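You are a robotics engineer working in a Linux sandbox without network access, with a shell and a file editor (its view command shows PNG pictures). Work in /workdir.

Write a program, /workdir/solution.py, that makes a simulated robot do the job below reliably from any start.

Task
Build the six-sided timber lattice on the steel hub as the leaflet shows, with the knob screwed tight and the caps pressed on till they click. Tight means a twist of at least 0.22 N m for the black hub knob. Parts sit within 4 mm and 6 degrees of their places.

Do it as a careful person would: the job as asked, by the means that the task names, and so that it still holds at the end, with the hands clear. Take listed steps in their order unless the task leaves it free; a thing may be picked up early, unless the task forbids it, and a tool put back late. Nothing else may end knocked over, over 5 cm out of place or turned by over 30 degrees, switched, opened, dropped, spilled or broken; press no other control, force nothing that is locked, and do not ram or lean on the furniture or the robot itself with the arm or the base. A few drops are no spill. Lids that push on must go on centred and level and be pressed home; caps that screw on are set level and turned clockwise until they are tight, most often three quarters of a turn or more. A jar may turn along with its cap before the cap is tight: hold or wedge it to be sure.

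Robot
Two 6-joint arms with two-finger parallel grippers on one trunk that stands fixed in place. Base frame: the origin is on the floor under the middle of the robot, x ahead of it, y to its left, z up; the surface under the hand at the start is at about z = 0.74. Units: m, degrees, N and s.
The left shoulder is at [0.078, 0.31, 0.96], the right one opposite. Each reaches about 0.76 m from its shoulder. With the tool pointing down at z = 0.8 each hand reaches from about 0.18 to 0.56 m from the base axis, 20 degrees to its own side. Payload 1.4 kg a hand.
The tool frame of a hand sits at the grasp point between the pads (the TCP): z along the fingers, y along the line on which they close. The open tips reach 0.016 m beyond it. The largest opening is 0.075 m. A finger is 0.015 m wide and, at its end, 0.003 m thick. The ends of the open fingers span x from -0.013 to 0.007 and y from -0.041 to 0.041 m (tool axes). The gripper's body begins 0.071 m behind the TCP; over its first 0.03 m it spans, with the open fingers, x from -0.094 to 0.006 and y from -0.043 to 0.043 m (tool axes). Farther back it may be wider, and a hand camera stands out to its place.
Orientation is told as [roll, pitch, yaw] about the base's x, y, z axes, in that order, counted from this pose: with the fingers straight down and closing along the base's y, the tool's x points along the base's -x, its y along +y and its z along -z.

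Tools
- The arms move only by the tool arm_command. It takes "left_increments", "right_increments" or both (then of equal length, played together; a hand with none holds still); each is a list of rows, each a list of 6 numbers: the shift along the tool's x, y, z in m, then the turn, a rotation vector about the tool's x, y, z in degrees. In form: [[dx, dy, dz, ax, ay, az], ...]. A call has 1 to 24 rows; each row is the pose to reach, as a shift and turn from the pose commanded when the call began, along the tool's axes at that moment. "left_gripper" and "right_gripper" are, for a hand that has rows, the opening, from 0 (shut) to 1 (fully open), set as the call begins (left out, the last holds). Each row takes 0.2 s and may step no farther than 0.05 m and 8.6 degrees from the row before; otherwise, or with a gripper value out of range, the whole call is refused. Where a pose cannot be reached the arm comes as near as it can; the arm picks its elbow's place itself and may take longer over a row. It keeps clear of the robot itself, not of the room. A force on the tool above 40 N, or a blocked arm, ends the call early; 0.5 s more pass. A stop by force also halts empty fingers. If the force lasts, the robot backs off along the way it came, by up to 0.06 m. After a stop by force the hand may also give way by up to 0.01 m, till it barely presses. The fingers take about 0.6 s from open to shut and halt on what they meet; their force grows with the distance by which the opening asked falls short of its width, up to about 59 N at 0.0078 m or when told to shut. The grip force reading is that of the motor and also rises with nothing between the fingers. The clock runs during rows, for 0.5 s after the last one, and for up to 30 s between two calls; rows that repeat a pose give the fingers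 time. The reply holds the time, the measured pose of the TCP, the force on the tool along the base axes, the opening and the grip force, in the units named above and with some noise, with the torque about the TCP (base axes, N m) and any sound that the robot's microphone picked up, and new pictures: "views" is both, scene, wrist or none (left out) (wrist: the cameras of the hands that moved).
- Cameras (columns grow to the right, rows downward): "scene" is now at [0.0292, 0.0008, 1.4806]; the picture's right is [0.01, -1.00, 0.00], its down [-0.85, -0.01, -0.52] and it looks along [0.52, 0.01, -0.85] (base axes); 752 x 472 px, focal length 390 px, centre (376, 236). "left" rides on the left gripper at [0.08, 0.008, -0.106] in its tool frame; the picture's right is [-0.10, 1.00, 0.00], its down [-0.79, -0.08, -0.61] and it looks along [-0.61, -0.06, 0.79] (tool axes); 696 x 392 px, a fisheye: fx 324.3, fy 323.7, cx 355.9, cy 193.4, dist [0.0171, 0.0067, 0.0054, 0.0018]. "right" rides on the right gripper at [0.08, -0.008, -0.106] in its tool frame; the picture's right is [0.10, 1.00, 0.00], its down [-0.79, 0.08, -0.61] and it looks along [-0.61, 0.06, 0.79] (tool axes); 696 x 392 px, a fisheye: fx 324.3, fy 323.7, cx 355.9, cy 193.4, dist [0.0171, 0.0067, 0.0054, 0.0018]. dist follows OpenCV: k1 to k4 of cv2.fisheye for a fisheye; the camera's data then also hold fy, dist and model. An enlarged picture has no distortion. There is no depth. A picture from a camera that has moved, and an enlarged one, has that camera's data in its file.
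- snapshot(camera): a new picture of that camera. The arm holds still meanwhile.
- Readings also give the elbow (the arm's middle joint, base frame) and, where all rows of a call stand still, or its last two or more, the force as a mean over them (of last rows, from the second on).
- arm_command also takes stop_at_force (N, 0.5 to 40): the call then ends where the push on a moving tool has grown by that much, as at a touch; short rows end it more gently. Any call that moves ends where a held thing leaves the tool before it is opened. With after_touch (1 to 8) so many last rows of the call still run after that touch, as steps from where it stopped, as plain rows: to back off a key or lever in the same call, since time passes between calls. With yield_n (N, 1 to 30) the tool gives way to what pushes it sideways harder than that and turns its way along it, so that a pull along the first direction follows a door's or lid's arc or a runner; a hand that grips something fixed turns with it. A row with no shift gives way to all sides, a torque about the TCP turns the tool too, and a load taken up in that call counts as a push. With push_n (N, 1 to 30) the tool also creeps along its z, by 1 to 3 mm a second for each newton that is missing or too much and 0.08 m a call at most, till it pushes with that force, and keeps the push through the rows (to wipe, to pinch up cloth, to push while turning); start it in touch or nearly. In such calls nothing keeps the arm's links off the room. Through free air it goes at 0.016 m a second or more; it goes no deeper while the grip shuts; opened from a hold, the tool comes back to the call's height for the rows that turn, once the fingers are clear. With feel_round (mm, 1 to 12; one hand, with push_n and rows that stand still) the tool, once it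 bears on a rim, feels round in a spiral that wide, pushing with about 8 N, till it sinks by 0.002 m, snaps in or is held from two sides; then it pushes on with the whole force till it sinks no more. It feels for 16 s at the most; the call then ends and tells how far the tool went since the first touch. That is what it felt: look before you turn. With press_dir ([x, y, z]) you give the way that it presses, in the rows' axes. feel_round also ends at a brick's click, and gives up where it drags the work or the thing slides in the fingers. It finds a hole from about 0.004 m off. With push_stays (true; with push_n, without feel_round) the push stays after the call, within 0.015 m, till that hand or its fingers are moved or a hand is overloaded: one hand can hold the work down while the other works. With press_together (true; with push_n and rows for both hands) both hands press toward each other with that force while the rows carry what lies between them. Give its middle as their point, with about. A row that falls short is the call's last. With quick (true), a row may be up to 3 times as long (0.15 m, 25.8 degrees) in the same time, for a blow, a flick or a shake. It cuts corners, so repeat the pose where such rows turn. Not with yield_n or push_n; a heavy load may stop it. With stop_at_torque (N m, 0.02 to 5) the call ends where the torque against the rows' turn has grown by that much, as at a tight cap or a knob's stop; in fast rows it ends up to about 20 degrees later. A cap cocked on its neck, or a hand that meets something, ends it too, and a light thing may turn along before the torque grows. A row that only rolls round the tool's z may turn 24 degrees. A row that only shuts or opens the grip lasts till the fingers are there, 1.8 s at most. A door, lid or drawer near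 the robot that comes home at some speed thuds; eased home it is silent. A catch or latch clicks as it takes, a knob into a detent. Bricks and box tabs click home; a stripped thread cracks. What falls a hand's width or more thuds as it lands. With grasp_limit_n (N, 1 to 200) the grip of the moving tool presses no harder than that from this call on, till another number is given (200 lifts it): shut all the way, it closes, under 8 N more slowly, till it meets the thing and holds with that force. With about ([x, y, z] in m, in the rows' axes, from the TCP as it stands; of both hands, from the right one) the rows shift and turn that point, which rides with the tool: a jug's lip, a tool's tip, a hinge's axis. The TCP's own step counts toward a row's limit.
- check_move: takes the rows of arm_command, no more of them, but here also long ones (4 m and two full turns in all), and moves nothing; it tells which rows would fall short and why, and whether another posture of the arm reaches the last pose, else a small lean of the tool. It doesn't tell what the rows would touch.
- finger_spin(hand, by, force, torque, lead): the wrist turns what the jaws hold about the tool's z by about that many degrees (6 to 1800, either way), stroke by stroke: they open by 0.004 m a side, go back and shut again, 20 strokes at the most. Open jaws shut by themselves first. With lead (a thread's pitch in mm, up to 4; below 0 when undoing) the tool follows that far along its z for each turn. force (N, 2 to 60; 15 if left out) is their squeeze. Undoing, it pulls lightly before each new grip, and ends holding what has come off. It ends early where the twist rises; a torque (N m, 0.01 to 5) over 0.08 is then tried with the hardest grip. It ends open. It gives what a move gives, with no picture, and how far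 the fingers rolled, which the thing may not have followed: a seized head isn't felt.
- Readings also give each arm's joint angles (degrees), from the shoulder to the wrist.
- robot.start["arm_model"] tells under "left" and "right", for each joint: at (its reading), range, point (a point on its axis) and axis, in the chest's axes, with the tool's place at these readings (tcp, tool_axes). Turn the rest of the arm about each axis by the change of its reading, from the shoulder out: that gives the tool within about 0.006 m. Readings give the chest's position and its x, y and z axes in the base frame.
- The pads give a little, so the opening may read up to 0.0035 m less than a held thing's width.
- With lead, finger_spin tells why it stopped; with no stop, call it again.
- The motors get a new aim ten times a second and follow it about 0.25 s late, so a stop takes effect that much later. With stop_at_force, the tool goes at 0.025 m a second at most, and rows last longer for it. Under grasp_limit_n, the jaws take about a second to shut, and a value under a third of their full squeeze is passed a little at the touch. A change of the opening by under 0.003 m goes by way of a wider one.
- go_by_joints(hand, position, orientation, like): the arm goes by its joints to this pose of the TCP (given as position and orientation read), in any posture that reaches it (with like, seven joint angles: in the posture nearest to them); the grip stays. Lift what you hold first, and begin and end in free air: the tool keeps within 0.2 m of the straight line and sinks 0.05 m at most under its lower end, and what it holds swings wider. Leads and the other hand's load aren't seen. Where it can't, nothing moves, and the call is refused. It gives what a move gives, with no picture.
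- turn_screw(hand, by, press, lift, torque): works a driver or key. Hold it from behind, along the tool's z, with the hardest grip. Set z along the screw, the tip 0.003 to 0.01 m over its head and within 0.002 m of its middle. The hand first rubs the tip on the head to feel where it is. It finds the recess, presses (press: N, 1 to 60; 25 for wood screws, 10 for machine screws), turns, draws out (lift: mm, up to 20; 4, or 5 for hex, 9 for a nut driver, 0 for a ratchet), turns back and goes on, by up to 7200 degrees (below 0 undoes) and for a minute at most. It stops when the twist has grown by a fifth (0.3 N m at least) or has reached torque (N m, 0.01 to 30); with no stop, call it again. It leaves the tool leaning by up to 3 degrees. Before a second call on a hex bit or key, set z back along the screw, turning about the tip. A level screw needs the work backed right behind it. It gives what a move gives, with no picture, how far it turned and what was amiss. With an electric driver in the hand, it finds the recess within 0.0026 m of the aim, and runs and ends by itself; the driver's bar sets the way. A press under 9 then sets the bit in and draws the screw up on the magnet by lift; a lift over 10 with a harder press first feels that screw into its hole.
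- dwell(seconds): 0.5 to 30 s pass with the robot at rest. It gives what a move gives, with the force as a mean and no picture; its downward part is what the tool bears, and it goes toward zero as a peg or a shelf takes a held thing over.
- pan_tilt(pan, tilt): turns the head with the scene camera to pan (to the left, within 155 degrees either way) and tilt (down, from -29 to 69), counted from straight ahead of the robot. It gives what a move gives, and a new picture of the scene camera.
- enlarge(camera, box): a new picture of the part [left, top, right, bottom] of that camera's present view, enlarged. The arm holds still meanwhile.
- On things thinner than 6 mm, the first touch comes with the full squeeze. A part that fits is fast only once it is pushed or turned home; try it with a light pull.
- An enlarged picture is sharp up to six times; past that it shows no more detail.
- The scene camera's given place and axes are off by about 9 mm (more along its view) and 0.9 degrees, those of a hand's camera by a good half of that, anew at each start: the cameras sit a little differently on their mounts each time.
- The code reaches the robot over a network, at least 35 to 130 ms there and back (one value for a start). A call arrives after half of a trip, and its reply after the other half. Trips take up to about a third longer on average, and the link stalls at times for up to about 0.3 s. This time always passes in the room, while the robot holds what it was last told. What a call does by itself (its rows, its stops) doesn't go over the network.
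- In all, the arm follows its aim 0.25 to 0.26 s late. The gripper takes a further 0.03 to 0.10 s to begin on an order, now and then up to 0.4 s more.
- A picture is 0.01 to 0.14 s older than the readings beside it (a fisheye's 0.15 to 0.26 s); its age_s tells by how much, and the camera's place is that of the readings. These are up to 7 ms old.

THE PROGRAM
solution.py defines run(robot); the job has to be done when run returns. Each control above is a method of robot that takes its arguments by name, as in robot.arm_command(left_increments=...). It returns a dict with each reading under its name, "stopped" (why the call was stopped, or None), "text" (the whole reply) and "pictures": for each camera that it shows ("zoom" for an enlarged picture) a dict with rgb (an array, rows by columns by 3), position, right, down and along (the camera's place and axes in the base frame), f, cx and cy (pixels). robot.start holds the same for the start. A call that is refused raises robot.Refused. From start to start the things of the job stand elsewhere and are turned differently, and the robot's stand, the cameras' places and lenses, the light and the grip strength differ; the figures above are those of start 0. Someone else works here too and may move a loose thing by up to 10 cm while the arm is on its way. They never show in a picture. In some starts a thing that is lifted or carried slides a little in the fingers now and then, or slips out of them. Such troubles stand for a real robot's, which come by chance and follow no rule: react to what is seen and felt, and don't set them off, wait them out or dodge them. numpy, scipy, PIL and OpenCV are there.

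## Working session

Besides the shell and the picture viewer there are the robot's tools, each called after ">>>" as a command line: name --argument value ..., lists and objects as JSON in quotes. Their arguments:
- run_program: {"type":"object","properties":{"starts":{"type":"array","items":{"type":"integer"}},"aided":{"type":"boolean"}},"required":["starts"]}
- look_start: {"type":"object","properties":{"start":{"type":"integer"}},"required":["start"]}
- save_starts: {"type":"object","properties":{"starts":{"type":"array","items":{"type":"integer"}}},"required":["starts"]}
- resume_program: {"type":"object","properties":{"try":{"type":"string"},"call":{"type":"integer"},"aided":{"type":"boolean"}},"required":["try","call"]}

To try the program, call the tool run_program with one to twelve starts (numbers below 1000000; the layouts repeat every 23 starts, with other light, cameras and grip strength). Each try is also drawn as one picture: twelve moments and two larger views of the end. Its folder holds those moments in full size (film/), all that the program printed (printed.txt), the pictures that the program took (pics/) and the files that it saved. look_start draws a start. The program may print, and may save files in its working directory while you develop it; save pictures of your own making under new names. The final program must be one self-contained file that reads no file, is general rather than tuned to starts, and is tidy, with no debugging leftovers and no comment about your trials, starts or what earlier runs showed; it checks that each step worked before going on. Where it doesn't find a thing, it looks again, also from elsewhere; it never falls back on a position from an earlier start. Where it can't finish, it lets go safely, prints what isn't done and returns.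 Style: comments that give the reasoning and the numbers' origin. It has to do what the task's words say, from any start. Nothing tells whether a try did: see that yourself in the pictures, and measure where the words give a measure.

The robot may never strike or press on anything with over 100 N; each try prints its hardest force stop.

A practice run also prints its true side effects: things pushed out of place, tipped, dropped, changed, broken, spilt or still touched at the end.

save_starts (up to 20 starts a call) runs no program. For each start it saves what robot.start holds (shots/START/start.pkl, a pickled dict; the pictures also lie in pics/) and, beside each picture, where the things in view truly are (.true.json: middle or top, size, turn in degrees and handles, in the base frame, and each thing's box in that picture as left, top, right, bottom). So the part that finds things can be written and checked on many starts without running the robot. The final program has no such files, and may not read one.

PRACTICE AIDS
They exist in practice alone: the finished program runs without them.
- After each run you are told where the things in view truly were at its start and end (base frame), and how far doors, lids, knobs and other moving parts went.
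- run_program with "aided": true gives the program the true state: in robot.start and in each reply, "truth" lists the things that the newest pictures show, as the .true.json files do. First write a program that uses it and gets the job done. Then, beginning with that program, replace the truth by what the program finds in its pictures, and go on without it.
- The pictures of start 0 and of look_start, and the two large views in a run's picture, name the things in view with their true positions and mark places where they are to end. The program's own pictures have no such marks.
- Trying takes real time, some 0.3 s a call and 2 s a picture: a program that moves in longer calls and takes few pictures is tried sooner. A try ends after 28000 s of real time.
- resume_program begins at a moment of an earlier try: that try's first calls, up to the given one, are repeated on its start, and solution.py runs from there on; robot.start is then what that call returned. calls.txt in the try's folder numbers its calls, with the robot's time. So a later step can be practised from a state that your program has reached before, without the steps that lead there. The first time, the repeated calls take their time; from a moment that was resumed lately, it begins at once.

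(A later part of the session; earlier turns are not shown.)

```bash
cd /workdir && cat src/a00_head.py src/a10_poses.py src/a20_shapes.py src/a25_hand.py
```

```text
import itertools

import cv2
import numpy as np
from scipy import ndimage
from scipy.spatial import ConvexHull
from scipy.spatial.transform import Rotation


# ----------------------------------------------------------------------------
# Poses (4 x 4 matrices)
# ----------------------------------------------------------------------------

X, Y, UP = np.eye(3)
FINGERS_DOWN = np.diag([-1.0, 1.0, -1.0])   # the tool's axes at roll = pitch = yaw = 0
MM, DEG = 1e-3, np.pi / 180


def pose(rotation=None, position=(0, 0, 0)):
    result = np.eye(4)
    if rotation is not None:
        result[:3, :3] = rotation
    result[:3, 3] = position
    return result


def inverse(T):
    return pose(T[:3, :3].T, -T[:3, :3].T @ T[:3, 3])


def apply(T, points):
    """Points moved by one pose, or by each of a stack of poses."""
    points = np.asarray(points, float)
    origin = T[..., :3, 3] if T.ndim == 2 else T[:, None, :3, 3]
    return points @ np.swapaxes(T[..., :3, :3], -1, -2) + origin


def turn(vector):
    return cv2.Rodrigues(np.asarray(vector, float))[0]


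def turn_vector(rotation):
    return Rotation.from_matrix(rotation).as_rotvec()


def flat(x, y, yaw=0.0, z=0.0):
    """A level pose, or a stack of them."""
    x, y, yaw, z = np.broadcast_arrays(x, y, yaw, z)
    result = np.tile(np.eye(4), x.shape + (1, 1))
    result[..., 0, 0] = result[..., 1, 1] = np.cos(yaw)
    result[..., 1, 0], result[..., 0, 1] = np.sin(yaw), -np.sin(yaw)
    result[..., :3, 3] = np.stack([x, y, z], -1)
    return result


def shift(x=0.0, y=0.0, z=0.0):
    return flat(x, y, 0.0, z)


def spin(angle):
    return flat(0.0, 0.0, angle)


def heading(T):
    return np.arctan2(T[..., 1, 0], T[..., 0, 0])


def lean_of(T):
    return np.arccos(np.clip(T[2, 2], -1, 1))


def wrap(angle, period=2 * np.pi):
    return (angle + period / 2) % period - period / 2


def unit(v):
    v = np.asarray(v, float)
    return v / np.maximum(np.linalg.norm(v, axis=-1, keepdims=True), 1e-12)


def norm(v):
    return np.linalg.norm(v, axis=-1)


def ramp(value, low, high):
    return np.clip((value - low) / (high - low), 0, 1)


def grid(*axes):
    """All combinations of these values, as one array for each axis."""
    return [values.ravel() for values in np.meshgrid(*axes, indexing="ij")]


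def stepped(step):
    """The pose of a shift step[:3] and a turn step[3:]."""
    return pose(turn(step[3:]), step[:3])


def step_of(T):
    return np.r_[T[:3, 3], turn_vector(T[:3, :3])]


def between(a, b, part):
    """The pose that far on the straight way from a to b."""
    return a @ stepped(part * step_of(inverse(a) @ b))


def twist(T):
    """Turns a small step along T's own axes into one along and about the base's axes."""
    result = np.zeros((6, 6))
    result[:3, :3] = result[3:, 3:] = T[:3, :3]
    result[:3, 3:] = np.cross(T[:3, 3], T[:3, :3].T).T
    return result


def spread(shifts, turns):
    """Six standard deviations, given in mm and degrees."""
    return np.r_[np.ones(3) * shifts * MM, np.ones(3) * turns * DEG]


# ----------------------------------------------------------------------------
# Shapes: the edges that a camera can see, and the solids that hide them
# ----------------------------------------------------------------------------

class Shape:
    """Sample points along a thing's edges, each with its tangent and its two faces."""

    SPACING = 2 * MM

    def __init__(self):
        self.samples = []    # rows: point, tangent, normal, normal, weight, toned
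        self.rods = []       # upright cylinders, whose outline depends on the view
        self.solids = []     # convex bodies, as planes
        self.corners = []    # the same, as corners
        self.toned = True    # whether what is added now has the thing's main colour

    def line(self, a, b, one, other, weight=1.0, count=None):
        a, b = np.array(a, float), np.array(b, float)
        count = count or max(1, round(norm(b - a) / self.SPACING))
        for part in (np.arange(count) + 0.75) / (count + 0.5):
            self.samples.append(np.r_[a + part * (b - a), unit(b - a), one, other, weight, self.toned])

    def ring(self, x, y, radius, z, one, other, weight=1.0, count=20, arc=(0, 2 * np.pi)):
        """A level circle; the faces' normals are given as (outward, upward)."""
        for angle in arc[0] + (np.arange(count) + 0.5) / count * (arc[1] - arc[0]):
            out = np.array([np.cos(angle), np.sin(angle), 0])
            self.samples.append(np.r_[np.array([x, y, z]) + radius * out, np.cross(UP, out),
                                      unit(one[0] * out + one[1] * UP),
                                      unit(other[0] * out + other[1] * UP), weight, self.toned])

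    def hull(self, corners):
        self.corners.append(np.array(corners, float))
        self.solids.append(np.unique(ConvexHull(corners).equations.round(7), axis=0) * [1, 1, 1, -1])

    def prism(self, outline, bottom, top):
        self.hull([(x, y, z) for x, y in outline for z in (bottom, top)])

    def block(self, x0, x1, half, bottom, top):
        self.prism(itertools.product((x0, x1), (-half, half)), bottom, top)

    def rod(self, x, y, radius, bottom, top, weight=1.0, count=6):
        angles = np.arange(12) * np.pi / 6
        self.prism(np.c_[x + radius * np.cos(angles), y + radius * np.sin(angles)], bottom, top)
        for part in (np.arange(count) + 0.75) / (count + 0.5):
            self.rods.append([x, y, bottom + part * (top - bottom), radius, weight, self.toned])

    def pin(self, x, y, bottom, top, chamfer, weight=1.0, count=6):
        """A rod with a chamfered end."""
        self.rod(x, y, PIN_RADIUS, bottom, top - chamfer, weight, count)
        self.ring(x, y, PIN_RADIUS, top - chamfer, (1, 0), (1, 1), weight, 16)
        self.ring(x, y, PIN_RADIUS - chamfer, top, (1, 1), (0, 1), weight / 2, 10)

    def done(self):
        self.samples = np.array(self.samples).reshape(-1, 14)
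        self.rods = np.array(self.rods).reshape(-1, 6)
        corners = np.vstack(self.corners)
        self.middle = (corners.min(0) + corners.max(0)) / 2
        self.radius = norm(corners - self.middle).max()
        return self

    def edges(self, eye):
        """Points, tangents, outward directions (zero unless the point is on the rim of the
        main colour), weights and whether they face the eye, all in the thing's own frame."""
        point, tangent, one, other, weight, toned = np.split(self.samples, [3, 6, 9, 12, 13], axis=1)
        sight = unit(eye - point)
        a, b = (one * sight).sum(1), (other * sight).sum(1)
        # Beside a face that is seen edge-on there are two edges in one place.
        facing = np.maximum(a, b) > 0.12
        outward = (one + other) * toned * (np.minimum(a, b) < 0)[:, None]
        toward = eye[:2] - self.rods[:, :2]
        distance = np.maximum(norm(toward), 1e-6)
        half = np.arccos(np.clip(self.rods[:, 3] / distance, 0, 1))
        angle = np.tile(np.arctan2(toward[:, 1], toward[:, 0]), 2) + np.r_[half, -half]
        side = np.c_[np.cos(angle), np.sin(angle), 0 * angle]
        rods = np.tile(self.rods, (2, 1))
        return (np.vstack([point, rods[:, :3] + side * rods[:, 3:4]]),
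                np.vstack([tangent, 0 * side + UP]), np.vstack([outward, side * rods[:, 5:]]),
                np.r_[weight[:, 0], rods[:, 4]], np.r_[facing, np.tile(distance > 0.02, 2)])

    def hides(self, eye, points, grow):
        """Which of these points (own frame) lie behind the thing, grown by that much."""
        hidden = np.zeros(len(points), bool)
        near = np.flatnonzero(norm(np.cross(unit(points - eye), self.middle - eye)) < self.radius + grow)
        sight = eye - points[near]
        # The first 4 mm don't count: they lie in the point's own countersink or seat.
        first = 4 * MM / norm(sight)
        for planes in self.solids if len(near) else ():
            rate = sight @ planes[:, :3].T
            room = planes[:, 3] + grow - points[near] @ planes[:, :3].T
            limit = room / np.where(np.abs(rate) < 1e-12, 1e-12, rate)
            enter = np.where(rate <= -1e-12, limit, -np.inf).max(1)
            leave = np.where(rate > -1e-12, limit, np.inf).min(1)
            hidden[near] |= np.minimum(leave, 1) > np.maximum(enter, first)
        return hidden


# ----------------------------------------------------------------------------
# The parts. Sizes are measured from enlarged pictures of them; a part's frame
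# lies in the middle of its underside, with x along it.
# ----------------------------------------------------------------------------

TABLE = 0.74
PIN_RADIUS = 4 * MM                                   # pegs, stud and pins alike
HUB_RADIUS, PEG_CIRCLE, PEG_TOP, STUD_TOP = 50 * MM, 37 * MM, 23.4 * MM, 40.3 * MM
SPOKE_HEIGHT, SPOKE_HOLE, SPOKE_PIN, PIN_TOP = 27.5 * MM, -56 * MM, 52 * MM, 59.2 * MM
LATH_HEIGHT, LATH_HOLE = 10.6 * MM, 72.5 * MM
CAP_HEIGHT = 14.8 * MM
KNOB_HEIGHT = 24 * MM
SPOKE_CIRCLE = PEG_CIRCLE - SPOKE_HOLE                # the mounted spokes' middles
PIN_CIRCLE = SPOKE_CIRCLE + SPOKE_PIN
LATTICE_RADIUS = 165 * MM


def hub_shape():
    shape, disc, wedge = Shape(), 7.3 * MM, 16.2 * MM
    shape.rod(0, 0, HUB_RADIUS, 0, disc, count=2)
    shape.ring(0, 0, 49.8 * MM, disc, (1, 0), (0, 1), 1, 120)
    shape.toned = False
    shape.rod(0, 0, 9 * MM, disc, PEG_TOP, 0.7)
    shape.ring(0, 0, 9 * MM, PEG_TOP, (1, 0), (0, 1), 1, 28)
    shape.pin(0, 0, PEG_TOP, STUD_TOP, 1 * MM)
    outline = MM * np.array([(26.7, -1.9, 0), (47.05, -13.65, 0), (47.05, 13.65, 0), (26.7, 1.9, 0)])
    for angle in np.arange(6) * 60 * DEG:
        shape.pin(*apply(spin(angle), PEG_CIRCLE * X)[:2], 12 * MM, PEG_TOP, 1.25 * MM, 0.7, 4)
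        corners = apply(spin(angle + 30 * DEG), outline)
        shape.prism(corners[:, :2], disc, wedge)
        for a, b in zip(corners, np.roll(corners, -1, 0)):
            shape.line(a + wedge * UP, b + wedge * UP, UP, unit(np.cross(b - a, UP)))
    return shape.done()


def spoke_shape():
    """A bar, stepped at the hole's end to lie on the hub's disc, with a pin at the other."""
    shape, end, side, top = Shape(), 71 * MM, 11 * MM, SPOKE_HEIGHT
    step, under = -41 * MM, 8.1 * MM
    shape.block(-end, end, side, under, top)
    shape.block(step, end, side, 0, under)
    for way, bottom in ((-1, under), (1, 0)):
        y = way * side
        shape.line((-end, y, top), (end, y, top), UP, way * Y, 1, 50)
        shape.line((step, y, 0), (end, y, 0), -UP, way * Y, 0.5, 35)
        shape.line((-end, y, under), (step, y, under), -UP, way * Y, 0.5, 10)
        shape.line((step, y, 0), (step, y, under), -X, way * Y, 0.5, 3)
        x = way * end
        shape.line((x, -side, top), (x, side, top), UP, way * X)
        shape.line((x, -side, bottom), (x, side, bottom), -UP, way * X, 0.5)
        for across in (-1, 1):
            shape.line((x, across * side, bottom), (x, across * side, top), way * X, across * Y)
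    shape.toned = False
    shape.ring(SPOKE_HOLE, 0, 4.45 * MM, top - 0.5 * MM, (-1, 0.9), (0, 1), 1.2, 24)
    shape.pin(SPOKE_PIN, 0, top, PIN_TOP, 1.6 * MM, 1, 12)
    return shape.done()


def lath_shape():
    """A slat with round corners and a countersunk hole at each end."""
    shape, end, side, corner = Shape(), 86.4 * MM, 12 * MM, 5 * MM
    shape.block(corner / 3 - end, end - corner / 3, side, 0, LATH_HEIGHT)
    for z, up, weight in ((LATH_HEIGHT, 1, 1), (0, -1, 0.5)):
        for way in (-1, 1):
            shape.line((corner - end, way * side, z), (end - corner, way * side, z), up * UP, way * Y, weight, 55)
            shape.line((way * end, corner - side, z), (way * end, side - corner, z), up * UP, way * X, weight)
        for quarter, (x, y) in enumerate(((1, 1), (-1, 1), (-1, -1), (1, -1))):
            shape.ring(x * (end - corner), y * (side - corner), corner, z, (1, 0), (0, up), weight, 4,
                       (quarter * np.pi / 2, (quarter + 1) * np.pi / 2))
    shape.toned = False
    for x in (-LATH_HOLE, LATH_HOLE):
        shape.ring(x, 0, 5.8 * MM, LATH_HEIGHT, (0, 1), (0, 1), 0.6, 24)
        shape.ring(x, 0, 4.5 * MM, LATH_HEIGHT - 1.4 * MM, (-1, 0.9), (-1, 0.9), 1, 24)
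    return shape.done()


def cap_shape():
    shape, radius, shoulder = Shape(), 9.5 * MM, 11.4 * MM
    shape.rod(0, 0, radius, 0, shoulder)
    shape.rod(0, 0, 8 * MM, shoulder, CAP_HEIGHT, count=0)
    shape.ring(0, 0, radius, 0, (1, 0), (0, -1), 0.8, 36)
    shape.ring(0, 0, radius, shoulder, (1, 0), (1, 0.45), 0.5, 36)
    shape.ring(0, 0, 8 * MM, CAP_HEIGHT, (1, 0.45), (0, 1), 1, 36)
    return shape.done()


def knob_shape():
    """A flange under a six-lobed grip."""
    shape, radius, flange = Shape(), 29 * MM, 5 * MM
    shape.rod(0, 0, radius, 0, flange, count=1)
    shape.ring(0, 0, radius, 0, (1, 0), (0, -1), 0.7, 80)
    shape.ring(0, 0, radius, flange, (1, 0), (0, 1), 1, 80)
    shape.rod(0, 0, 23 * MM, flange, KNOB_HEIGHT, count=0)
    return shape.done()


class Kind:
    """What all parts of one kind share."""

    def __init__(self, name, count, shape, period, core, hem):
        self.name, self.count, self.shape = name, count, shape
        self.period = period     # the turn after which it looks the same; 0 if it is round
        self.core = core * MM    # points well inside it
        self.hem = hem * MM      # points round it that it doesn't cover, seen from up to 45 degrees


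def box_points(xs, ys, zs):
    return np.transpose(grid(xs, ys, zs)).astype(float)


def circle_points(radius, z, count=12):
    angles = np.arange(count) * 2 * np.pi / count
    return np.c_[radius * np.cos(angles), radius * np.sin(angles), np.full(count, z)]


HUB = Kind("hub", 1, hub_shape(), 60 * DEG,
           np.vstack([circle_points(46, 6, 24), circle_points(25, 10)]), circle_points(60, 5, 24))
SPOKE = Kind("spoke", 6, spoke_shape(), 360 * DEG,
             box_points(np.linspace(-67, 67, 9), (-7, 7), (9, 23)),
             np.vstack([box_points((-60, -20, 20, 60), (-27, 27), (14,)), box_points((-87, 87), (-6, 0, 6), (14,))]))
KNOB = Kind("knob", 1, knob_shape(), 0,
            np.vstack([circle_points(25, 3, 18), circle_points(12, 12, 6)]), circle_points(40, 8, 18))
LATH = Kind("lath", 6, lath_shape(), 180 * DEG,
            box_points((-82, -58, -40, -20, 0, 20, 40, 58, 82), (-8, 0, 8), (7,)),
            np.vstack([box_points((-70, -25, 25, 70), (-21, 21), (5,)), box_points((-96, 96), (-6, 0, 6), (5,))]))
CAP = Kind("cap", 6, cap_shape(), 0,
           np.vstack([circle_points(5, 4, 6), circle_points(5, 11, 6)]), circle_points(18, 7))
KINDS = HUB, SPOKE, KNOB, LATH, CAP


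# The hand, in its tool frame, from pictures of it and from the data sheet. A finger is a
# triangular plate: upright in front (x = 6 mm), slanting away behind.
FINGER_FRONT = np.array([(6.5, 2.2, 16), (6.5, 6.5, -15), (6.5, 20, -45)]) * MM   # its outer edge
FINGER_BACK = np.array([(-7, 0, 16), (-26, 0, 0), (-62, 0, -29)]) * MM            # its inner edge


def finger_shape(side, front=FINGER_FRONT, back=FINGER_BACK):
    shape, mirror = Shape(), np.array([1, side, 1])
    front, back = front * mirror, back * mirror
    tip = front[0] * (1, 0, 1)
    for edge, outward in ((front, side * Y), (back, -side * Y)):
        for a, b in zip(edge, edge[1:]):
            shape.line(a, b, X, -X + outward if edge is front else -X - 2 * outward)
    shape.line(tip, front[0], X, UP, 3, 3)
    shape.line(tip, back[0], -side * Y, UP)
    root = MM * mirror * np.array([(6.5, 0, -70), (6.5, 23.5, -52), (6.5, 23.5, -70), (-94, 0, -48), (-94, 23.5, -70)])
    shape.hull(np.vstack([tip, front[:2], back[:2], front[1] * (1, 0, 1)]))
    shape.hull(np.vstack([front[1:], back[1:], front[1] * (1, 0, 1), root]))
    return shape.done()


def palm_shape():
    shape = Shape()
    shape.block(-94 * MM, 8 * MM, 60 * MM, -100 * MM, -58 * MM)
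    return shape.done()


FINGERS = [Kind("finger", 2, finger_shape(side), 0, np.zeros(3), np.zeros(3)) for side in (-1, 1)]
PALM = palm_shape()
```

```bash
cd /workdir && cat src/a30_pictures.py src/a40_belief.py
```

```text
# ----------------------------------------------------------------------------
# Pictures
# ----------------------------------------------------------------------------

class Picture:
    """A picture with its lens; the pose is the one that the robot reports."""

    def __init__(self, data):
        self.height, self.width = data["rgb"].shape[:2]
        self.focal = np.array([data["f"], data.get("fy", data["f"])])
        self.dist = np.array(data["dist"]) if data.get("model") == "fisheye" else None
        # The centre is told from the picture's corner, and pixels are indexed by their middles.
        self.centre = np.array([data["cx"], data["cy"]]) - 0.5
        u, _, vt = np.linalg.svd(np.c_[data["right"], data["down"], data["along"]])
        self.pose = pose(u @ vt, data["position"])
        self.colour = cv2.GaussianBlur(data["rgb"].astype(np.float32), (0, 0), 0.8)
        # Ratios of the channels hardly change with shade, and a colour cast only shifts them.
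        red, green, blue = cv2.split(np.log(self.colour + 6))
        self.hues = np.dstack([red - blue, green - (red + blue) / 2, (red + green + blue) / 3])
        self.tones = {}

    def bend(self, angle):
        return angle * (1 + sum(k * angle ** (2 * i + 2) for i, k in enumerate(self.dist)))

    def project(self, points):
        """Pixels of points given in the camera's frame."""
        if self.dist is None:
            plane = points[..., :2] / np.maximum(points[..., 2:], 1e-3)
        else:
            off = np.maximum(norm(points[..., :2])[..., None], 1e-9)
            plane = points[..., :2] / off * self.bend(np.arctan2(off, points[..., 2:]))
        return plane * self.focal + self.centre

    def ground(self, camera, pixels, height=TABLE):
        """Where these pixels' rays meet a level plane (very far off, if they don't)."""
        plane = (np.asarray(pixels, float) - self.centre) / self.focal
        depth = np.ones_like(plane[..., :1])
        if self.dist is not None:
            bent = np.maximum(norm(plane)[..., None], 1e-9)
            angle = bent.copy()
            for _ in range(8):
                angle -= 0.9 * (self.bend(angle) - bent)
            plane, depth = plane / bent * np.sin(angle), np.cos(angle)
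        rays = np.concatenate([plane, depth], -1) @ camera[:3, :3].T
        return camera[:3, 3] + rays * (height - camera[2, 3]) / np.minimum(rays[..., 2:], -1e-3)

    def inside(self, pixels, margin=3):
        good = ((pixels >= margin) & (pixels < np.array([self.width, self.height]) - margin)).all(-1)
        if self.dist is not None:   # the fisheye's corners may be black from 1.1 focal lengths
            good &= norm((pixels - self.centre) / self.focal) < 1.06
        return good

    def sample(self, image, pixels):
        """The image at a 2-dimensional array of pixels."""
        pixels = np.asarray(pixels, np.float32)
        return np.concatenate([cv2.remap(image, rows, None, cv2.INTER_LINEAR, borderMode=cv2.BORDER_REPLICATE)
                               for rows in np.array_split(pixels, 1 + len(pixels) // 30000)])

    def bench_hues(self, camera, known):
        """The bench's colour: that of the bluest of what lies at its height in front of the robot."""
        hues = self.hues[2::5, 2::5].reshape(-1, 3)
        if known is None:
            rows, columns = grid(np.arange(2, self.height, 5), np.arange(2, self.width, 5))
            x, y, _ = self.ground(camera, np.c_[columns, rows]).T
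            hues = hues[(x > 0.3) & (x < 0.8) & (abs(y) < 0.36)]
            return np.median(hues[hues[:, 0] < np.percentile(hues[:, 0], 10) + 0.1], axis=0)
        alike = (abs(hues[:, :2] - known[:2]) < (0.08, 0.05)).all(1)
        return np.r_[known[:2], np.median(hues[alike, 2])] if alike.mean() > 0.03 else known

    def classify(self, bench):
        """Maps, 0 to 1, of where each kind's colour is. Against the blue bench, the first hue
        is 0.2 for all that is grey or black, 0.7 to 0.8 for wood and 1.4 for the caps; the
        second is 0.07 for the laths, -0.05 for the spokes and 0.15 for the green bench next door."""
        warm, green, light = cv2.split((self.hues - bench).astype(np.float32))
        orange = ramp(warm, 0.92, 1.2)
        wood = ramp(warm, 0.3, 0.55) * (1 - orange)
        pale = wood * ramp(green, -0.02, 0.04)
        grey = ramp(warm, 0.06, 0.15) * ramp(warm, 0.42, 0.28)
        black = grey * ramp(light, -0.1, -0.45)
        self.tones = {"bench": ramp(warm, 0.12, 0.07) * ramp(green, 0.09, 0.05), "hub": grey, "knob": black,
                      "finger": grey * ramp(light, 0.1, -0.2), "spoke": wood - pale, "lath": pale, "cap": orange}

    def tone(self, kind, blur):
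        key = kind.name, round(blur * 2)
        if key not in self.tones:
            self.tones[key] = cv2.GaussianBlur(self.tones[kind.name], (0, 0), max(key[1] / 2, 0.5))
        return self.tones[key]


class Outline:
    """The visible edge points of one thing in one picture."""

    def __init__(self, picture, camera, kind, place, others=(), limit=300):
        self.picture, self.kind = picture, kind
        to_camera = inverse(camera) @ place
        eye = inverse(to_camera)[:3, 3]
        point, tangent, outward, weight, good = kind.shape.edges(eye)
        index = np.flatnonzero(good)
        index = index[~kind.shape.hides(eye, point[index], -0.3 * MM)]
        whole = len(index)
        seen = apply(to_camera, point)
        index = index[(seen[index, 2] > 0.02) & picture.inside(picture.project(seen[index]))]
        for other, where in others if len(index) else ():
            to_other = inverse(where) @ place
            index = index[~other.hides(apply(to_other, eye), apply(to_other, point[index]), 0.7 * MM)]
        self.share = len(index) / max(whole, 1)
        pixel = picture.project(seen[index])
        along = picture.project(apply(to_camera, point[index] + MM * tangent[index])) - pixel
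        scale = picture.focal[0] * MM / norm(seen[index])
        # An edge that points at the camera has no direction in the picture, and samples
        # that lie within 2.5 pixels of each other tell the same.
        keep = np.flatnonzero(norm(along) > 0.25 * scale)
        keep = keep[np.sort(np.unique(np.round(pixel[keep] / 2.5) @ (1, 4096), return_index=True)[1])]
        if len(keep) > limit:
            keep = keep[np.linspace(0, len(keep) - 1, limit).astype(int)]
        self.point, self.weight, self.pixel = point[index[keep]], weight[index[keep]], pixel[keep]
        self.scale = picture.focal[0] * MM / norm(apply(to_camera, kind.shape.middle))   # pixels a mm
        normal = unit(along[keep]) @ np.array([[0.0, 1.0], [-1.0, 0.0]])
        out = picture.project(apply(to_camera, self.point + MM * outward[index[keep]])) - self.pixel
        out = (out * normal).sum(1)
        self.normal = normal * np.where(out < 0, -1, 1)[:, None]
        self.rim = np.abs(out) > 1e-6
        self.follow(camera, place)

    def __len__(self):
        return len(self.point)

    def follow(self, camera, place):
        """Project the points anew, with their pixels' change for a twist of the thing."""
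        points = apply(place, self.point)
        seen = apply(inverse(camera), points)
        self.pixel = self.picture.project(seen)
        moved = self.picture.project(seen[:, None] + 1e-5 * camera[:3, :3])
        rate = np.swapaxes(moved - self.pixel[:, None], 1, 2) / 1e-5
        self.flow = np.concatenate([rate, np.cross(points[:, None], rate)], 2)
        self.across = (self.flow * self.normal[..., None]).sum(1)

    def contrast(self, reach):
        """Across each point, -reach to reach pixels: how steep the picture is, and how much
        (0 to 1) that looks like this edge."""
        steps = np.arange(-reach - 2, reach + 3)
        along = self.normal @ np.array([[0.0, 1.0], [-1.0, 0.0]])
        line = self.pixel[:, None] + steps[:, None] * self.normal[:, None]
        colour = sum(self.picture.sample(self.picture.colour, line + k * along[:, None]) for k in (-1.2, 0, 1.2)) / 3
        grey, warmth = colour.mean(2), colour[..., 0] - colour[..., 2]
        steep = np.hypot(grey[:, 3:-1] - grey[:, 1:-3], 0.7 * (warmth[:, 3:-1] - warmth[:, 1:-3]))
        # At the rim the thing's colour ends; a shadow's edge or a neighbour's doesn't do that.
        tone = self.picture.sample(self.picture.tone(self.kind, 0.5), line)
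        ends = np.where(self.rim[:, None], np.clip(0.7 + 2 * (tone[:, :-4] - tone[:, 4:]), 0.1, 2.5), 1)
        strength = ends * steep / (0.08 * grey[:, 2:-2] + 2.5)
        return steep, strength / (1 + strength)

    def match(self, reach):
        """Find for each point the edge that it most likely is, to a fraction of a pixel."""
        steep, likeness = self.contrast(reach + 1)
        before, here, after = steep[:, :-2], steep[:, 1:-1], steep[:, 2:]
        steps = np.arange(-reach, reach + 1)
        likeness = likeness[:, 1:-1] * ((here >= before) & (here > after))
        best = (likeness * np.exp(-0.8 * (steps / reach) ** 2)).argmax(1)
        pick = np.arange(len(self)), best
        curve = np.minimum(before[pick] - 2 * here[pick] + after[pick], -1e-6)
        offset = steps[best] + np.clip(0.5 * (before[pick] - after[pick]) / curve, -0.5, 0.5)
        self.target = self.pixel + offset[:, None] * self.normal
        self.trust = ramp(likeness[pick], 0.2, 0.6)

    def misfit(self):
        return ((self.pixel - self.target) * self.normal).sum(1)

    def evidence(self, tolerance):
        """Normal equations for a twist of the thing; far-off points are taken for strays."""
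        misfit = self.misfit()
        weight = self.weight * self.trust / (1 + (misfit / tolerance) ** 2) ** 2
        # A point is good to half a pixel, but more than some 100 only repeat each other's errors.
        weight *= 4 / (1 + weight.sum() / 100)
        # Blur and shade shift the whole rim in or out, by some 0.4 pixels: solve for that, too.
        rates = np.c_[self.across, self.rim]
        H, g = rates.T @ (rates * weight[:, None]), rates.T @ (weight * misfit)
        H[6, 6] += 1 / 0.4 ** 2
        return H[:6, :6] - np.outer(H[:6, 6], H[6, :6]) / H[6, 6], g[:6] - H[:6, 6] * g[6] / H[6, 6]

    def support(self, place):
        """The share of the points that lie on edges. Those that tell the place along the thing
        and those that tell it across count apart: a bar's long sides alone prove little."""
        hit = ramp(self.trust, 0, 0.5) * ramp(np.abs(self.misfit()) / max(1, 0.35 * self.scale), 1.6, 0.8)
        tells = self.weight[:, None] * (self.across[:, :3] @ place[:3, :2]) ** 2
        # Where one way is hardly seen, it is judged by all of the points.
        tells += 0.02 * tells.sum(1, keepdims=True)
        return (hit @ tells / tells.sum(0)).min()


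# ----------------------------------------------------------------------------
# What is known: one Kalman filter over the parts' poses and the errors of arms and cameras
# ----------------------------------------------------------------------------

FREE = 1e3   # a standard deviation that says nothing


class Belief:
    def __init__(self):
        self.x, self.P = np.zeros(0), np.zeros((0, 0))

    def add(self, sigma):
        """Make room for more unknowns, and tell their indices."""
        old, new = len(self.x), len(sigma)
        self.x, self.P = np.pad(self.x, (0, new)), np.pad(self.P, (0, new))
        index = np.arange(old, old + new)
        self.P[index, index] = np.square(sigma)
        return index

    def fade(self, index, sigma, kept):
        """Let these unknowns drift back toward a fresh draw of that spread."""
        self.x[index] *= kept
        self.P[index] *= kept
        self.P[:, index] *= kept
        self.P[index, index] += (1 - kept ** 2) * np.square(sigma)

    def solve(self, J, H, g, x):
        """The state and covariance after evidence H, g (normal equations) on J x, taken at x."""
        PJ = self.P @ J.T
        gain = np.linalg.solve((np.eye(len(H)) + H @ J @ PJ).T, PJ.T).T
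        P = self.P - gain @ H @ PJ.T
        return self.x + gain @ (H @ J @ (x - self.x) - g), (P + P.T) / 2


class Frame:
    """A pose that is uncertain relative to its parent: None (the room), an arm or another frame."""

    def __init__(self, belief, anchor, parent=None, sigma=(0,) * 6):
        self.belief, self.anchor, self.parent = belief, anchor, parent
        self.index = belief.add(sigma)

    def locate(self, x):
        """The pose for this state, and its twist for a change of the state."""
        T, J = locate(self.parent, x)
        T, J = T @ self.anchor @ stepped(x[self.index]), J.copy()
        J[:, self.index] += twist(T)
        return T, J

    @property
    def pose(self):
        return self.locate(self.belief.x)[0]

    @property
    def local(self):
        return self.anchor @ stepped(self.belief.x[self.index])

    def put(self, local, parent, sigma=(0,) * 6):
        """Forget all that was known of this pose."""
        self.anchor, self.parent = local, parent
        self.belief.fade(self.index, 0.0, 0.0)
        self.loosen(sigma, level=True)

    def loosen(self, sigma, level=False):
        """It may have moved by about that much: along its own axes, or with level, the base's."""
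        self.anchor = self.local
        self.belief.x[self.index] = 0
        axes = np.kron(np.eye(2), self.pose[:3, :3].T) if level else np.eye(6)
        self.belief.P[np.ix_(self.index, self.index)] += axes @ np.diag(np.square(sigma)) @ axes.T

    def hand_over(self, parent):
        """Ride on another parent from now on, from the same place and with the same doubts."""
        belief = self.belief
        (T, J), (base, base_J) = self.locate(belief.x), locate(parent, belief.x)
        change = np.eye(len(belief.x))
        change[self.index] = np.linalg.solve(twist(T), J - base_J)
        belief.P = change @ belief.P @ change.T
        belief.x[self.index] = 0
        self.anchor, self.parent = inverse(base) @ T, parent

    def assume(self, local, sigma):
        """Take it as known, to sigma along local's axes, that the pose on the parent is local."""
        belief = self.belief
        J = np.zeros((6, len(belief.x)))
        J[:, self.index] = np.eye(6)
        H = np.diag(1 / np.square(sigma))
        belief.x, belief.P = belief.solve(J, H, H @ step_of(inverse(local) @ self.local), belief.x)


def locate(frame, x):
    return (np.eye(4), np.zeros((6, len(x)))) if frame is None else frame.locate(x)


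class Part(Frame):
    def __init__(self, belief, kind):
        super().__init__(belief, np.eye(4))
        self.kind = kind
        self.known = False   # whether it has been found
        self.seat = None     # its place in the lattice, once it sits there


def climb(score, size, rounds, random):
    """Maximise score over a standard normal of that size, by sampling ever closer round the best."""
    mean, root = np.zeros(size), np.eye(size)
    for level in rounds:
        tries = mean + random.standard_normal((min(400 * size, 3000), size)) @ root.T
        best = tries[np.argsort(0.004 * np.square(tries).sum(1) - score(tries, level))[:15 + 3 * size]]
        mean = best[:8].mean(0)
        root = np.linalg.cholesky(np.atleast_2d(np.cov(best.T)) * 1.5 + 1e-8 * np.eye(size))
    return mean


class Sight:
    """A picture in which things are fitted; what fits goes into the belief."""

    GOOD = 0.5   # true fits have 0.6 to 0.95 of their points on edges, false ones under 0.4

    def __init__(self, picture, camera, things, screens=()):
        self.picture, self.camera, self.belief = picture, camera, camera.belief
        self.things = things       # all that may be in view
        self.screens = screens     # (shape, frame, offset) of what only hides things
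        self.random = np.random.default_rng(0)

    def outlines(self, things, x):
        camera = self.camera.locate(x)[0]
        places = {thing: thing.locate(x)[0] for thing in {*self.things, *things}}
        screens = [(shape, locate(frame, x)[0] @ offset) for shape, frame, offset in self.screens]
        return {thing: Outline(self.picture, camera, thing.kind, places[thing], screens +
                               [(other.kind.shape, places[other]) for other in self.things if other is not thing])
                for thing in things}

    def follow(self, outlines, x):
        """Bring the outlines up to this state; tell each thing's twist against the camera."""
        camera, camera_J = self.camera.locate(x)
        rates = []
        for thing, outline in outlines.items():
            place, J = thing.locate(x)
            outline.follow(camera, place)
            rates.append(J - camera_J)
        return rates

    def doubts(self, flow, root):
        """The main ways (columns) in which the state may be off so that it shows in the pixels."""
        _, sizes, ways = np.linalg.svd(flow @ root / np.sqrt(len(flow)), full_matrices=False)
        return root @ ways[:min(9, (sizes > 0.35).sum())].T, norm(sizes)

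    def search(self, outlines):
        """A state under which the outlines lie within a pixel or two of where they belong."""
        values, vectors = np.linalg.eigh(self.belief.P)
        root, x = vectors * np.sqrt(np.maximum(values, 0)), self.belief.x
        for coarse in (True, True, False):
            rates = self.follow(outlines, x)
            ways, doubt = self.doubts(np.vstack([o.across @ J for o, J in zip(outlines.values(), rates)]), root)
            if coarse and doubt > 4:
                x = x + ways @ self.by_colour(outlines, [J @ ways for J in rates], doubt)
                root = root * max(0.2, 3 / doubt)
            elif not coarse and ways.size:
                x = x + ways @ self.by_edges(outlines, [J @ ways for J in rates], doubt)
        return x

    def by_colour(self, outlines, rates, doubt):
        """Slide the rims until each thing's colour is inside of them and not outside."""
        rims = []
        for outline, rate in zip(outlines.values(), rates):
            rim = np.flatnonzero(outline.rim)
            rim = rim[::1 + len(rim) * len(outlines) // 200]
            if len(rim):
                rims.append((outline, rim, (outline.flow[rim] @ rate).reshape(-1, rate.shape[1]).T))

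        def score(tries, reach):
            total = np.zeros(len(tries))
            for outline, rim, flow in rims:
                width = min(reach, 8 * outline.scale)   # no part is thinner than 16 mm, as seen
                pixels = outline.pixel[rim] + (tries @ flow).reshape(len(tries), -1, 2)
                tone, step = self.picture.tone(outline.kind, reach * 0.6), width * outline.normal[rim]
                total += (self.picture.sample(tone, pixels - step) - self.picture.sample(tone, pixels + step)).mean(1)
            return total / max(len(rims), 1)

        return climb(score, rates[0].shape[1], np.geomspace(np.clip(doubt / 2.5, 2.5, 12), 2, 5), self.random)

    def by_edges(self, outlines, rates, doubt):
        """Slide the outlines until most of their points lie on edges."""
        reach = int(np.clip(3.5 * doubt, 4, 16))
        every = 1 + sum(map(len, outlines.values())) // 400
        likeness = np.vstack([outline.contrast(reach)[1] for outline in outlines.values()])[::every]
        across = np.vstack([o.across @ rate for o, rate in zip(outlines.values(), rates)])[::every]
        weight = np.concatenate([outline.weight for outline in outlines.values()])[::every]
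        likeness = np.pad(likeness, ((0, 0), (1, 1)), constant_values=0.1)

        def score(tries, blur):
            columns = np.clip(np.rint(tries @ across.T).astype(int) + reach + 1, 0, 2 * reach + 2)
            smooth = ndimage.gaussian_filter1d(likeness, blur, axis=1, mode="nearest")
            return smooth[np.arange(len(weight)), columns] @ weight / weight.sum()

        return climb(score, across.shape[1], (1.2, 0.8, 0.4), self.random)

    def refine(self, outlines, x, reaches):
        """Pull the outlines onto their edges; tell the state and its covariance."""
        for reach in reaches:
            for step in range(2):
                rates = self.follow(outlines, x)
                H, g = np.zeros((6 * len(rates),) * 2), np.zeros(6 * len(rates))
                for k, (thing, outline) in enumerate(outlines.items()):
                    if step == 0:
                        outline.match(round(reach * max(1, outline.scale / 3)))
                    own_H, own_g = outline.evidence(reach / 2 * max(1, outline.scale / 3))
                    # Lens and model are good to 0.15 % of the distance and 0.2 degrees, no more.
                    place = thing.locate(x)[0]
                    distance = norm(place[:3, 3] - self.camera.locate(x)[0][:3, 3])
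                    floor = twist(place) * spread(1.5 * distance, 0.2)
                    damping = np.linalg.inv(np.eye(6) + own_H @ floor @ floor.T)
                    rows = slice(6 * k, 6 * k + 6)
                    H[rows, rows], g[rows] = damping @ own_H, damping @ own_g
                x, P = self.belief.solve(np.vstack(rates), H, g, x)
        self.follow(outlines, x)
        return x, P

    def trial(self, things):
        """Fit these together, and tell the state, its covariance and the outlines that fit."""
        outlines = {thing: o for thing, o in self.outlines(things, self.belief.x).items() if len(o) >= 10}
        if not outlines:
            return self.belief.x, self.belief.P, {}
        x = self.search(outlines)
        outlines = {thing: o for thing, o in self.outlines(things, x).items() if len(o) >= 10}
        for reaches in ((3, 2.5, 2), (2,), (2,)):
            if not outlines:
                break
            x, P = self.refine(outlines, x, reaches)
            for thing, outline in outlines.items():
                outline.quality = outline.support(thing.locate(x)[0])
            good = {thing: outline for thing, outline in outlines.items() if outline.quality >= self.GOOD}
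            if len(good) == len(outlines):
                return x, P, good
            outlines = good
        return self.belief.x, self.belief.P, {}

    def fit(self, things, least=1):
        """Fit these together; if at least so many fit, believe it and tell which."""
        x, P, good = self.trial(things)
        if len(good) < least:
            return {}
        self.belief.x, self.belief.P = x, P
        return good

    def track(self, things, frame, sigmas, least=1, level=True):
        """Fit these, granting that frame has moved by the first of sigmas that makes them fit."""
        for sigma in sigmas:
            frame.loosen(np.zeros(6))
            before = self.belief.P.copy()
            frame.loosen(sigma, level)
            good = self.fit(things, least)
            if good:
                return good
            self.belief.P = before
        return {}


def sliding(distance, angle):
    """The spread (mm, degrees) of something that stays flat on what it lies on."""
    return spread(np.array([distance, distance, 0]), np.array([0, 0, angle]))
```

```bash
cd /workdir && cat src/a50_kinematics.py dev/lib.py dev/t_fing.py dev/base0.py
```

```text
# ----------------------------------------------------------------------------
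# The arms' kinematics
# ----------------------------------------------------------------------------

class Linkage:
    """One arm as robot.start["arm_model"] describes it, in the base frame."""

    def __init__(self, start, hand):
        model = start["arm_model"][hand]
        chest = pose(np.array(start["chest axes"]).T, start["chest position"])
        self.used = [i for i, (low, high) in enumerate(model["range"]) if high > low]
        self.zero = np.radians(model["at"])[self.used]
        self.low, self.high = np.radians(model["range"])[self.used].T
        self.points = apply(chest, model["point"])[self.used]
        self.axes = unit(np.array(model["axis"])[self.used] @ chest[:3, :3].T)
        u, _, vt = np.linalg.svd(np.array(model["tool_axes"]).T)
        self.tool = chest @ pose(u @ vt, model["tcp"])
        # Stretched straight up, the arm shows the lengths that the closed solution needs.
        self.upright = np.array([0, 0, 0, 0, 90 * DEG, 0])
        tool, jacobian, points = self.forward(self.upright)
        self.signs = np.sign((jacobian[3:].T * [UP, Y, Y, Y, X, UP]).sum(1))
        self.base = np.r_[points[0, :2], points[1, 2]]
        self.shoulder = points[1, 0] - points[0, 0]
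        self.upper, self.fore = np.diff(points[1:4, [2, 0]], axis=0) @ (1, 1j)
        wrist = np.r_[points[5, :2], points[4, 2]]
        self.neck = wrist[2] - points[3, 2]
        self.wrist = apply(inverse(tool), wrist)

    def forward(self, joints):
        """The tool's pose, its Jacobian (shift and turn per joint), and the joints' places."""
        T, points, axes = np.eye(4), [], []
        for point, axis, angle in zip(self.points, self.axes, joints - self.zero):
            points.append(T[:3, :3] @ point + T[:3, 3])
            axes.append(T[:3, :3] @ axis)
            rotation = turn(axis * angle)
            T = T @ pose(rotation, point - rotation @ point)
        T = T @ self.tool
        points, axes = np.array(points), np.array(axes)
        return T, np.vstack([np.cross(axes, T[:3, 3] - points).T, axes.T]), points

    def solve(self, tools):
        """Joint angles, elbow up, for a stack of poses, and each one's room (in radians) to the
        nearest joint limit or to the stretched elbow; below 0 the pose is out of reach."""
        x, y, z = (apply(tools, [self.wrist])[:, 0] - self.base).T
        azimuth = np.arctan2(y, x)
        axes = (spin(-azimuth) @ tools)[:, :3, :3]
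        pitch = np.arctan2(axes[:, 0, 2], axes[:, 2, 2]) % (2 * np.pi)
        # In the arm's plane, places are complex numbers: up is real, outward imaginary.
        reach = z + 1j * (np.hypot(x, y) - self.shoulder) - self.neck * np.exp(1j * pitch)
        upper, fore = abs(self.upper), abs(self.fore)
        cosine = (abs(reach) ** 2 - upper ** 2 - fore ** 2) / (2 * upper * fore)
        bend = np.arccos(np.clip(cosine, -1, 1))
        shoulder = wrap(np.angle(reach / (upper + fore * np.exp(1j * bend)) / self.upper))
        elbow = bend - np.angle(self.fore / self.upper)
        joints = self.upright + self.signs * np.c_[
            azimuth, shoulder, elbow, pitch - shoulder - elbow,
            -np.arcsin(np.clip(axes[:, 1, 2], -1, 1)), np.arctan2(axes[:, 1, 0], axes[:, 1, 1])]
        room = np.minimum(joints - self.low, self.high - joints).min(1)
        # The arm is called stretched at a bend of 8 degrees, 1 mm short of its full length.
        return joints, np.minimum(room, np.where(cosine > 1, 1 - cosine, bend) - 8 * DEG)

    def weight(self, joints, load):
        """The torques that the arm's own weight (a guess from its looks) and a load in kg put on the joints."""
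        tool, jacobian, points = self.forward(joints)
        masses = np.array([1.3, 1.0, 0.4, 0.4, 0.7, load])
        places = np.array([(points[1] + points[2]) / 2, (points[2] + points[3]) / 2, points[3], points[5],
                           apply(tool, (-0.04, 0, -0.1)), tool[:3, 3]])
        levers = np.cross(places[None] - points[:, None], -9.81 * UP) * jacobian[3:].T[:, None]
        return (levers.sum(2) * (np.arange(6)[:, None] <= (1, 2, 3, 4, 5, 5))) @ masses


class Hand:
    """Where a hand truly is. The readings come from the motors; the truth differs by joint offsets,
    gear ratios, bending under weight, the place of the arm's foot, and a small rest that is the
    same for postures that are near each other. The filter learns all that from the pictures."""

    REST = spread(0.7, 0.1)

    def __init__(self, belief, start, name):
        self.belief, self.name = belief, name
        self.side = 1 if name == "left" else -1
        self.linkage = Linkage(start, name)
        self.offsets = belief.add(np.array([1, 1.2, 1.2, 3, 3, 3]) * DEG)
        self.ratios = belief.add(np.full(6, 0.008))
        self.bending = belief.add(np.array([0, 0.2, 0.25, 0.7, 0.7, 0]) * DEG)   # for each N m
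        self.foot = belief.add(spread(12, 0.7))
        self.rest = belief.add(self.REST)
        self.load, self.joints = 0.0, None
        self.fingers = [Frame(belief, np.eye(4), self) for _ in FINGERS]
        for finger, kind in zip(self.fingers, FINGERS):
            finger.kind = kind
        self.read(start)
        self.camera = Frame(belief, inverse(self.reading) @ Picture(start["pictures"][name]).pose, self, spread(4, 0.4))
        self.bench = None   # the bench's colour in this hand's camera

    def read(self, reply):
        joints = np.radians(reply[self.name + "_joint angles"])[self.linkage.used]
        if self.joints is not None:
            self.belief.fade(self.rest, self.REST, np.exp(-norm(joints - self.joints) / 0.6))
        self.joints = joints
        rotation = Rotation.from_euler("xyz", reply[self.name + "_orientation"], degrees=True).as_matrix()
        self.reading = pose(rotation @ FINGERS_DOWN, reply[self.name + "_position"])
        self.opening = reply[self.name + "_opening"]
        self.force = np.array(reply.get(self.name + "_mean force", reply[self.name + "_wrist_force"]))
        self.torque = np.array(reply[self.name + "_torque"])
        for finger, way in zip(self.fingers, (-0.5, 0.5)):
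            finger.anchor = shift(y=way * self.opening)
        self.located = None

    def model(self, joints, reading, x):
        """The true pose that goes with a reading, and its twist for a change of the state."""
        linkage = self.linkage
        sweep, torques = joints - np.array([0, 30, 85, 50, 90, 0]) * DEG, linkage.weight(joints, self.load)
        T, jacobian, _ = linkage.forward(joints + x[self.offsets] + x[self.ratios] * sweep + x[self.bending] * torques)
        jacobian[:3] += np.cross(T[:3, 3], jacobian[3:].T).T
        foot = shift(*linkage.base)
        T = foot @ stepped(x[self.foot]) @ inverse(foot) @ T @ inverse(linkage.forward(joints)[0]) @ reading
        J = np.zeros((6, len(x)))
        J[:, self.offsets], J[:, self.ratios], J[:, self.bending] = jacobian, jacobian * sweep, jacobian * torques
        J[:, self.foot], J[:, self.rest] = twist(foot), twist(T)
        return T @ stepped(x[self.rest]), J

    def locate(self, x):
        if self.located is None or not np.array_equal(x, self.located[0]):
            self.located = x.copy(), self.model(self.joints, self.reading, x)
        return self.located[1]

    @property
    def pose(self):
        return self.locate(self.belief.x)[0]

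    def reading_for(self, tool):
        """The reading at which the tool truly has this pose."""
        reading = tool
        for _ in range(3):
            joints = self.linkage.solve(reading[None])[0][0]
            reading = reading @ inverse(self.model(joints, reading, self.belief.x)[0]) @ tool
        return reading

import glob,pickle,sys,json,os,time
for _f in sorted(glob.glob('/workdir/src/a*.py')): exec(compile(open(_f).read(),_f,'exec'))
np.set_printoptions(precision=4,suppress=True,linewidth=170)
def shots(run):
    S=pickle.load(open(f'{run}/shots.pkl','rb'))
    for k,s in enumerate(S):
        s['data']=[dict(c,rgb=cv2.imread(f'{run}/v{k:03d}_{i}.png')[...,::-1].copy()) for i,c in enumerate(s['cams'])]
    return S
def draw(rgb,outs,scale=1,col=(0,255,0),im=None):
    if im is None: im=cv2.resize(np.ascontiguousarray(rgb[...,::-1]),None,fx=scale,fy=scale,interpolation=cv2.INTER_CUBIC)
    for o in outs:
        for p in o.pixel: cv2.circle(im,tuple(int(a) for a in np.round(((p+.5)*scale-.5)*16)),12,col,-1,cv2.LINE_AA,4)
    return im
def tile(ims,cols,out='/tmp/m.png',w=None):
    if w: ims=[cv2.resize(i,(w,i.shape[0]*w//i.shape[1]),interpolation=cv2.INTER_AREA) for i in ims]
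    H=max(i.shape[0] for i in ims);W=max(i.shape[1] for i in ims)
    M=np.zeros((H*((len(ims)+cols-1)//cols),W*cols,3),np.uint8)
    for k,i in enumerate(ims): M[k//cols*H:k//cols*H+i.shape[0],k%cols*W:k%cols*W+i.shape[1]]=i
    cv2.imwrite(out,M)
def start(s): return pickle.load(open(f'/workdir/shots/{s}/start.pkl','rb'))
from lib import *
from scipy.optimize import least_squares
st=start(3)
for h in('left','right'):
    L=Linkage(st,h);Q=np.random.uniform(L.low+.1,L.high-.1,(300,6));Q[:,2]=np.random.uniform(.5,2.5,300);Q[:,1]=np.random.uniform(0,1.2,300)
    T=np.array([L.forward(q)[0] for q in Q]);q,room=L.solve(T);print(h,L.signs,L.upper,L.fore,L.neck,L.wrist,np.degrees(np.percentile(abs(q-Q).max(1),[50,80,90])))
data=[]
for s in range(12):
    st=start(s);S=shots(f'../runs/008_start{s}')
    for h,ks in(('left',(0,1)),('right',(2,3))):
        B=Belief();H=Hand(B,st,h);views=[]
        for k in ks:
            for d in S[k]['data']:
                H.read(S[k]['last']);p=Picture(d);H.bench=p.bench_hues(p.pose,H.bench);p.classify(H.bench)
                sg=Sight(p,H.camera,H.fingers,[(PALM,H,np.eye(4))]);sg.GOOD=.1
                good=sg.fit(H.fingers);views.append((p,S[k]['last'],d,[round(o.quality,2) for o in good.values()]))
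        print(s,h,(B.x[H.camera.index]*[1e3,1e3,1e3,57,57,57]).round(1),[float(min(v[3],default=0)) for v in views])
        data.append((B,H,views))
ims=[]
for B,H,views in data[4:7]:
  for p,last,d,_ in views[1::2]:
    H.read(last);ims.append(draw(d['rgb'],Sight(p,H.camera,H.fingers,[(PALM,H,np.eye(4))]).outlines(H.fingers,B.x).values()))
tile(ims,3,w=600)
import numpy as np, pickle, time
from scipy.spatial.transform import Rotation as Ro
np.set_printoptions(precision=4,suppress=True,linewidth=170)
R_DOWN=np.diag([-1.,1,-1])
def pose(R,p):
    T=np.eye(4);T[:3,:3]=R;T[:3,3]=p;return T
def inv(T):
    return pose(T[:3,:3].T,-T[:3,:3].T@T[:3,3])
def rpy(r,p,y): return Ro.from_euler('xyz',[r,p,y],degrees=True).as_matrix()
def tool(p,yaw=0,pitch=0,roll=0): return pose(rpy(roll,pitch,yaw)@R_DOWN,p)
class Bot:
    def __init__(s,robot):
        s.robot=robot;s.r=robot.start;s.log=[];s.n=0;s.last=dict(robot.start)
        s.rec('start',{},robot.start)
    def rec(s,name,kw,r):
        d={k:v for k,v in r.items() if k!='pictures'}
        d['pictures']={c:{k:v for k,v in p.items() if k!='rgb'} for c,p in r.get('pictures',{}).items()}
        s.log.append((s.n,name,kw,d))
    def call(s,name,**kw):
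        r=getattr(s.robot,name)(**kw);s.n+=1
        s.last.update(r);s.rec(name,kw,r);return r
    def save(s): pickle.dump(s.log,open('log.pkl','wb'))
    def T(s,h): return pose(rpy(*s.last[h+'_orientation'])@R_DOWN,s.last[h+'_position'])
    def rows(s,h,T,step=.03,ang=7.,base=None):
        D=inv(s.T(h) if base is None else base)@T
        rv=Ro.from_matrix(D[:3,:3]).as_rotvec(degrees=True)
        n=int(max(1,np.ceil(np.linalg.norm(D[:3,3])/step),np.ceil(np.linalg.norm(rv)/ang)))
        return [list(map(float,np.r_[D[:3,3],rv]*k/n)) for k in range(1,n+1)]
    def move(s,h,T,step=.04,grip=None,hold=0,**kw):
        while True:
            rows=s.rows(h,T,step)
            a={h+'_increments':(rows+[rows[-1]]*hold)[:24]}
            if grip is not None: a[h+'_gripper']=grip
            r=s.call('arm_command',**a,**kw)
            if len(rows)<=24 or r['stopped']: return r
    def goto(s,h,T,n=2,**kw):
        for i in range(n): r=s.move(h,T,**kw)
        return r
    def grip(s,h,g,**kw):
        return s.call('arm_command',**{h+'_increments':[[0]*6],h+'_gripper':g},**kw)
    def brief(s,h,tag=''):
        l=s.last
        print(s.n,tag,'t',l['time'],l[h+'_position'],l[h+'_orientation'],'F',l[h+'_wrist_force'],'M',l[h+'_torque'],'op',l[h+'_opening'],l[h+'_finger_force'],l.get('stopped'))
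    def extra(s,r):
        for ln in r['text'].split('\n'):
            if not ln.startswith(('time','left_','right_','chest','head pan')) and 'joints allow' not in ln: print('   >',ln)
def truth(r,name): return [t for t in r['truth'] if name in t['name']]
def shoot(b,h,boxes=(),tag=''):
    import cv2
    out=[b.call('snapshot',camera=h)['pictures'][h]]+[b.call('enlarge',camera=h,box=list(x))['pictures']['zoom'] for x in boxes]
    if not hasattr(b,'shots'): b.shots=[]
    k=len(b.shots)
    for i,p in enumerate(out): cv2.imwrite('v%03d_%d.png'%(k,i),p['rgb'][...,::-1])
    b.shots.append(dict(h=h,tag=tag,last={a:c for a,c in b.last.items() if a not in('pictures','text')},cams=[{a:c for a,c in p.items() if a!='rgb'} for p in out]))
    pickle.dump(b.shots,open('shots.pkl','wb'))
    return out
def aim(target,dist,yaw,elev,row=110):
    # tool pose whose camera sees target at this distance, looking elev degrees off the vertical
    a=np.radians(37.7)+(row-193.4)/323.7
    pt=np.array([.08,0,-.106])+dist*np.array([-np.sin(a),0,np.cos(a)])
    R=rpy(0,np.degrees(a)-elev,yaw)@R_DOWN
    return pose(R,np.array(target)-R@pt)
```

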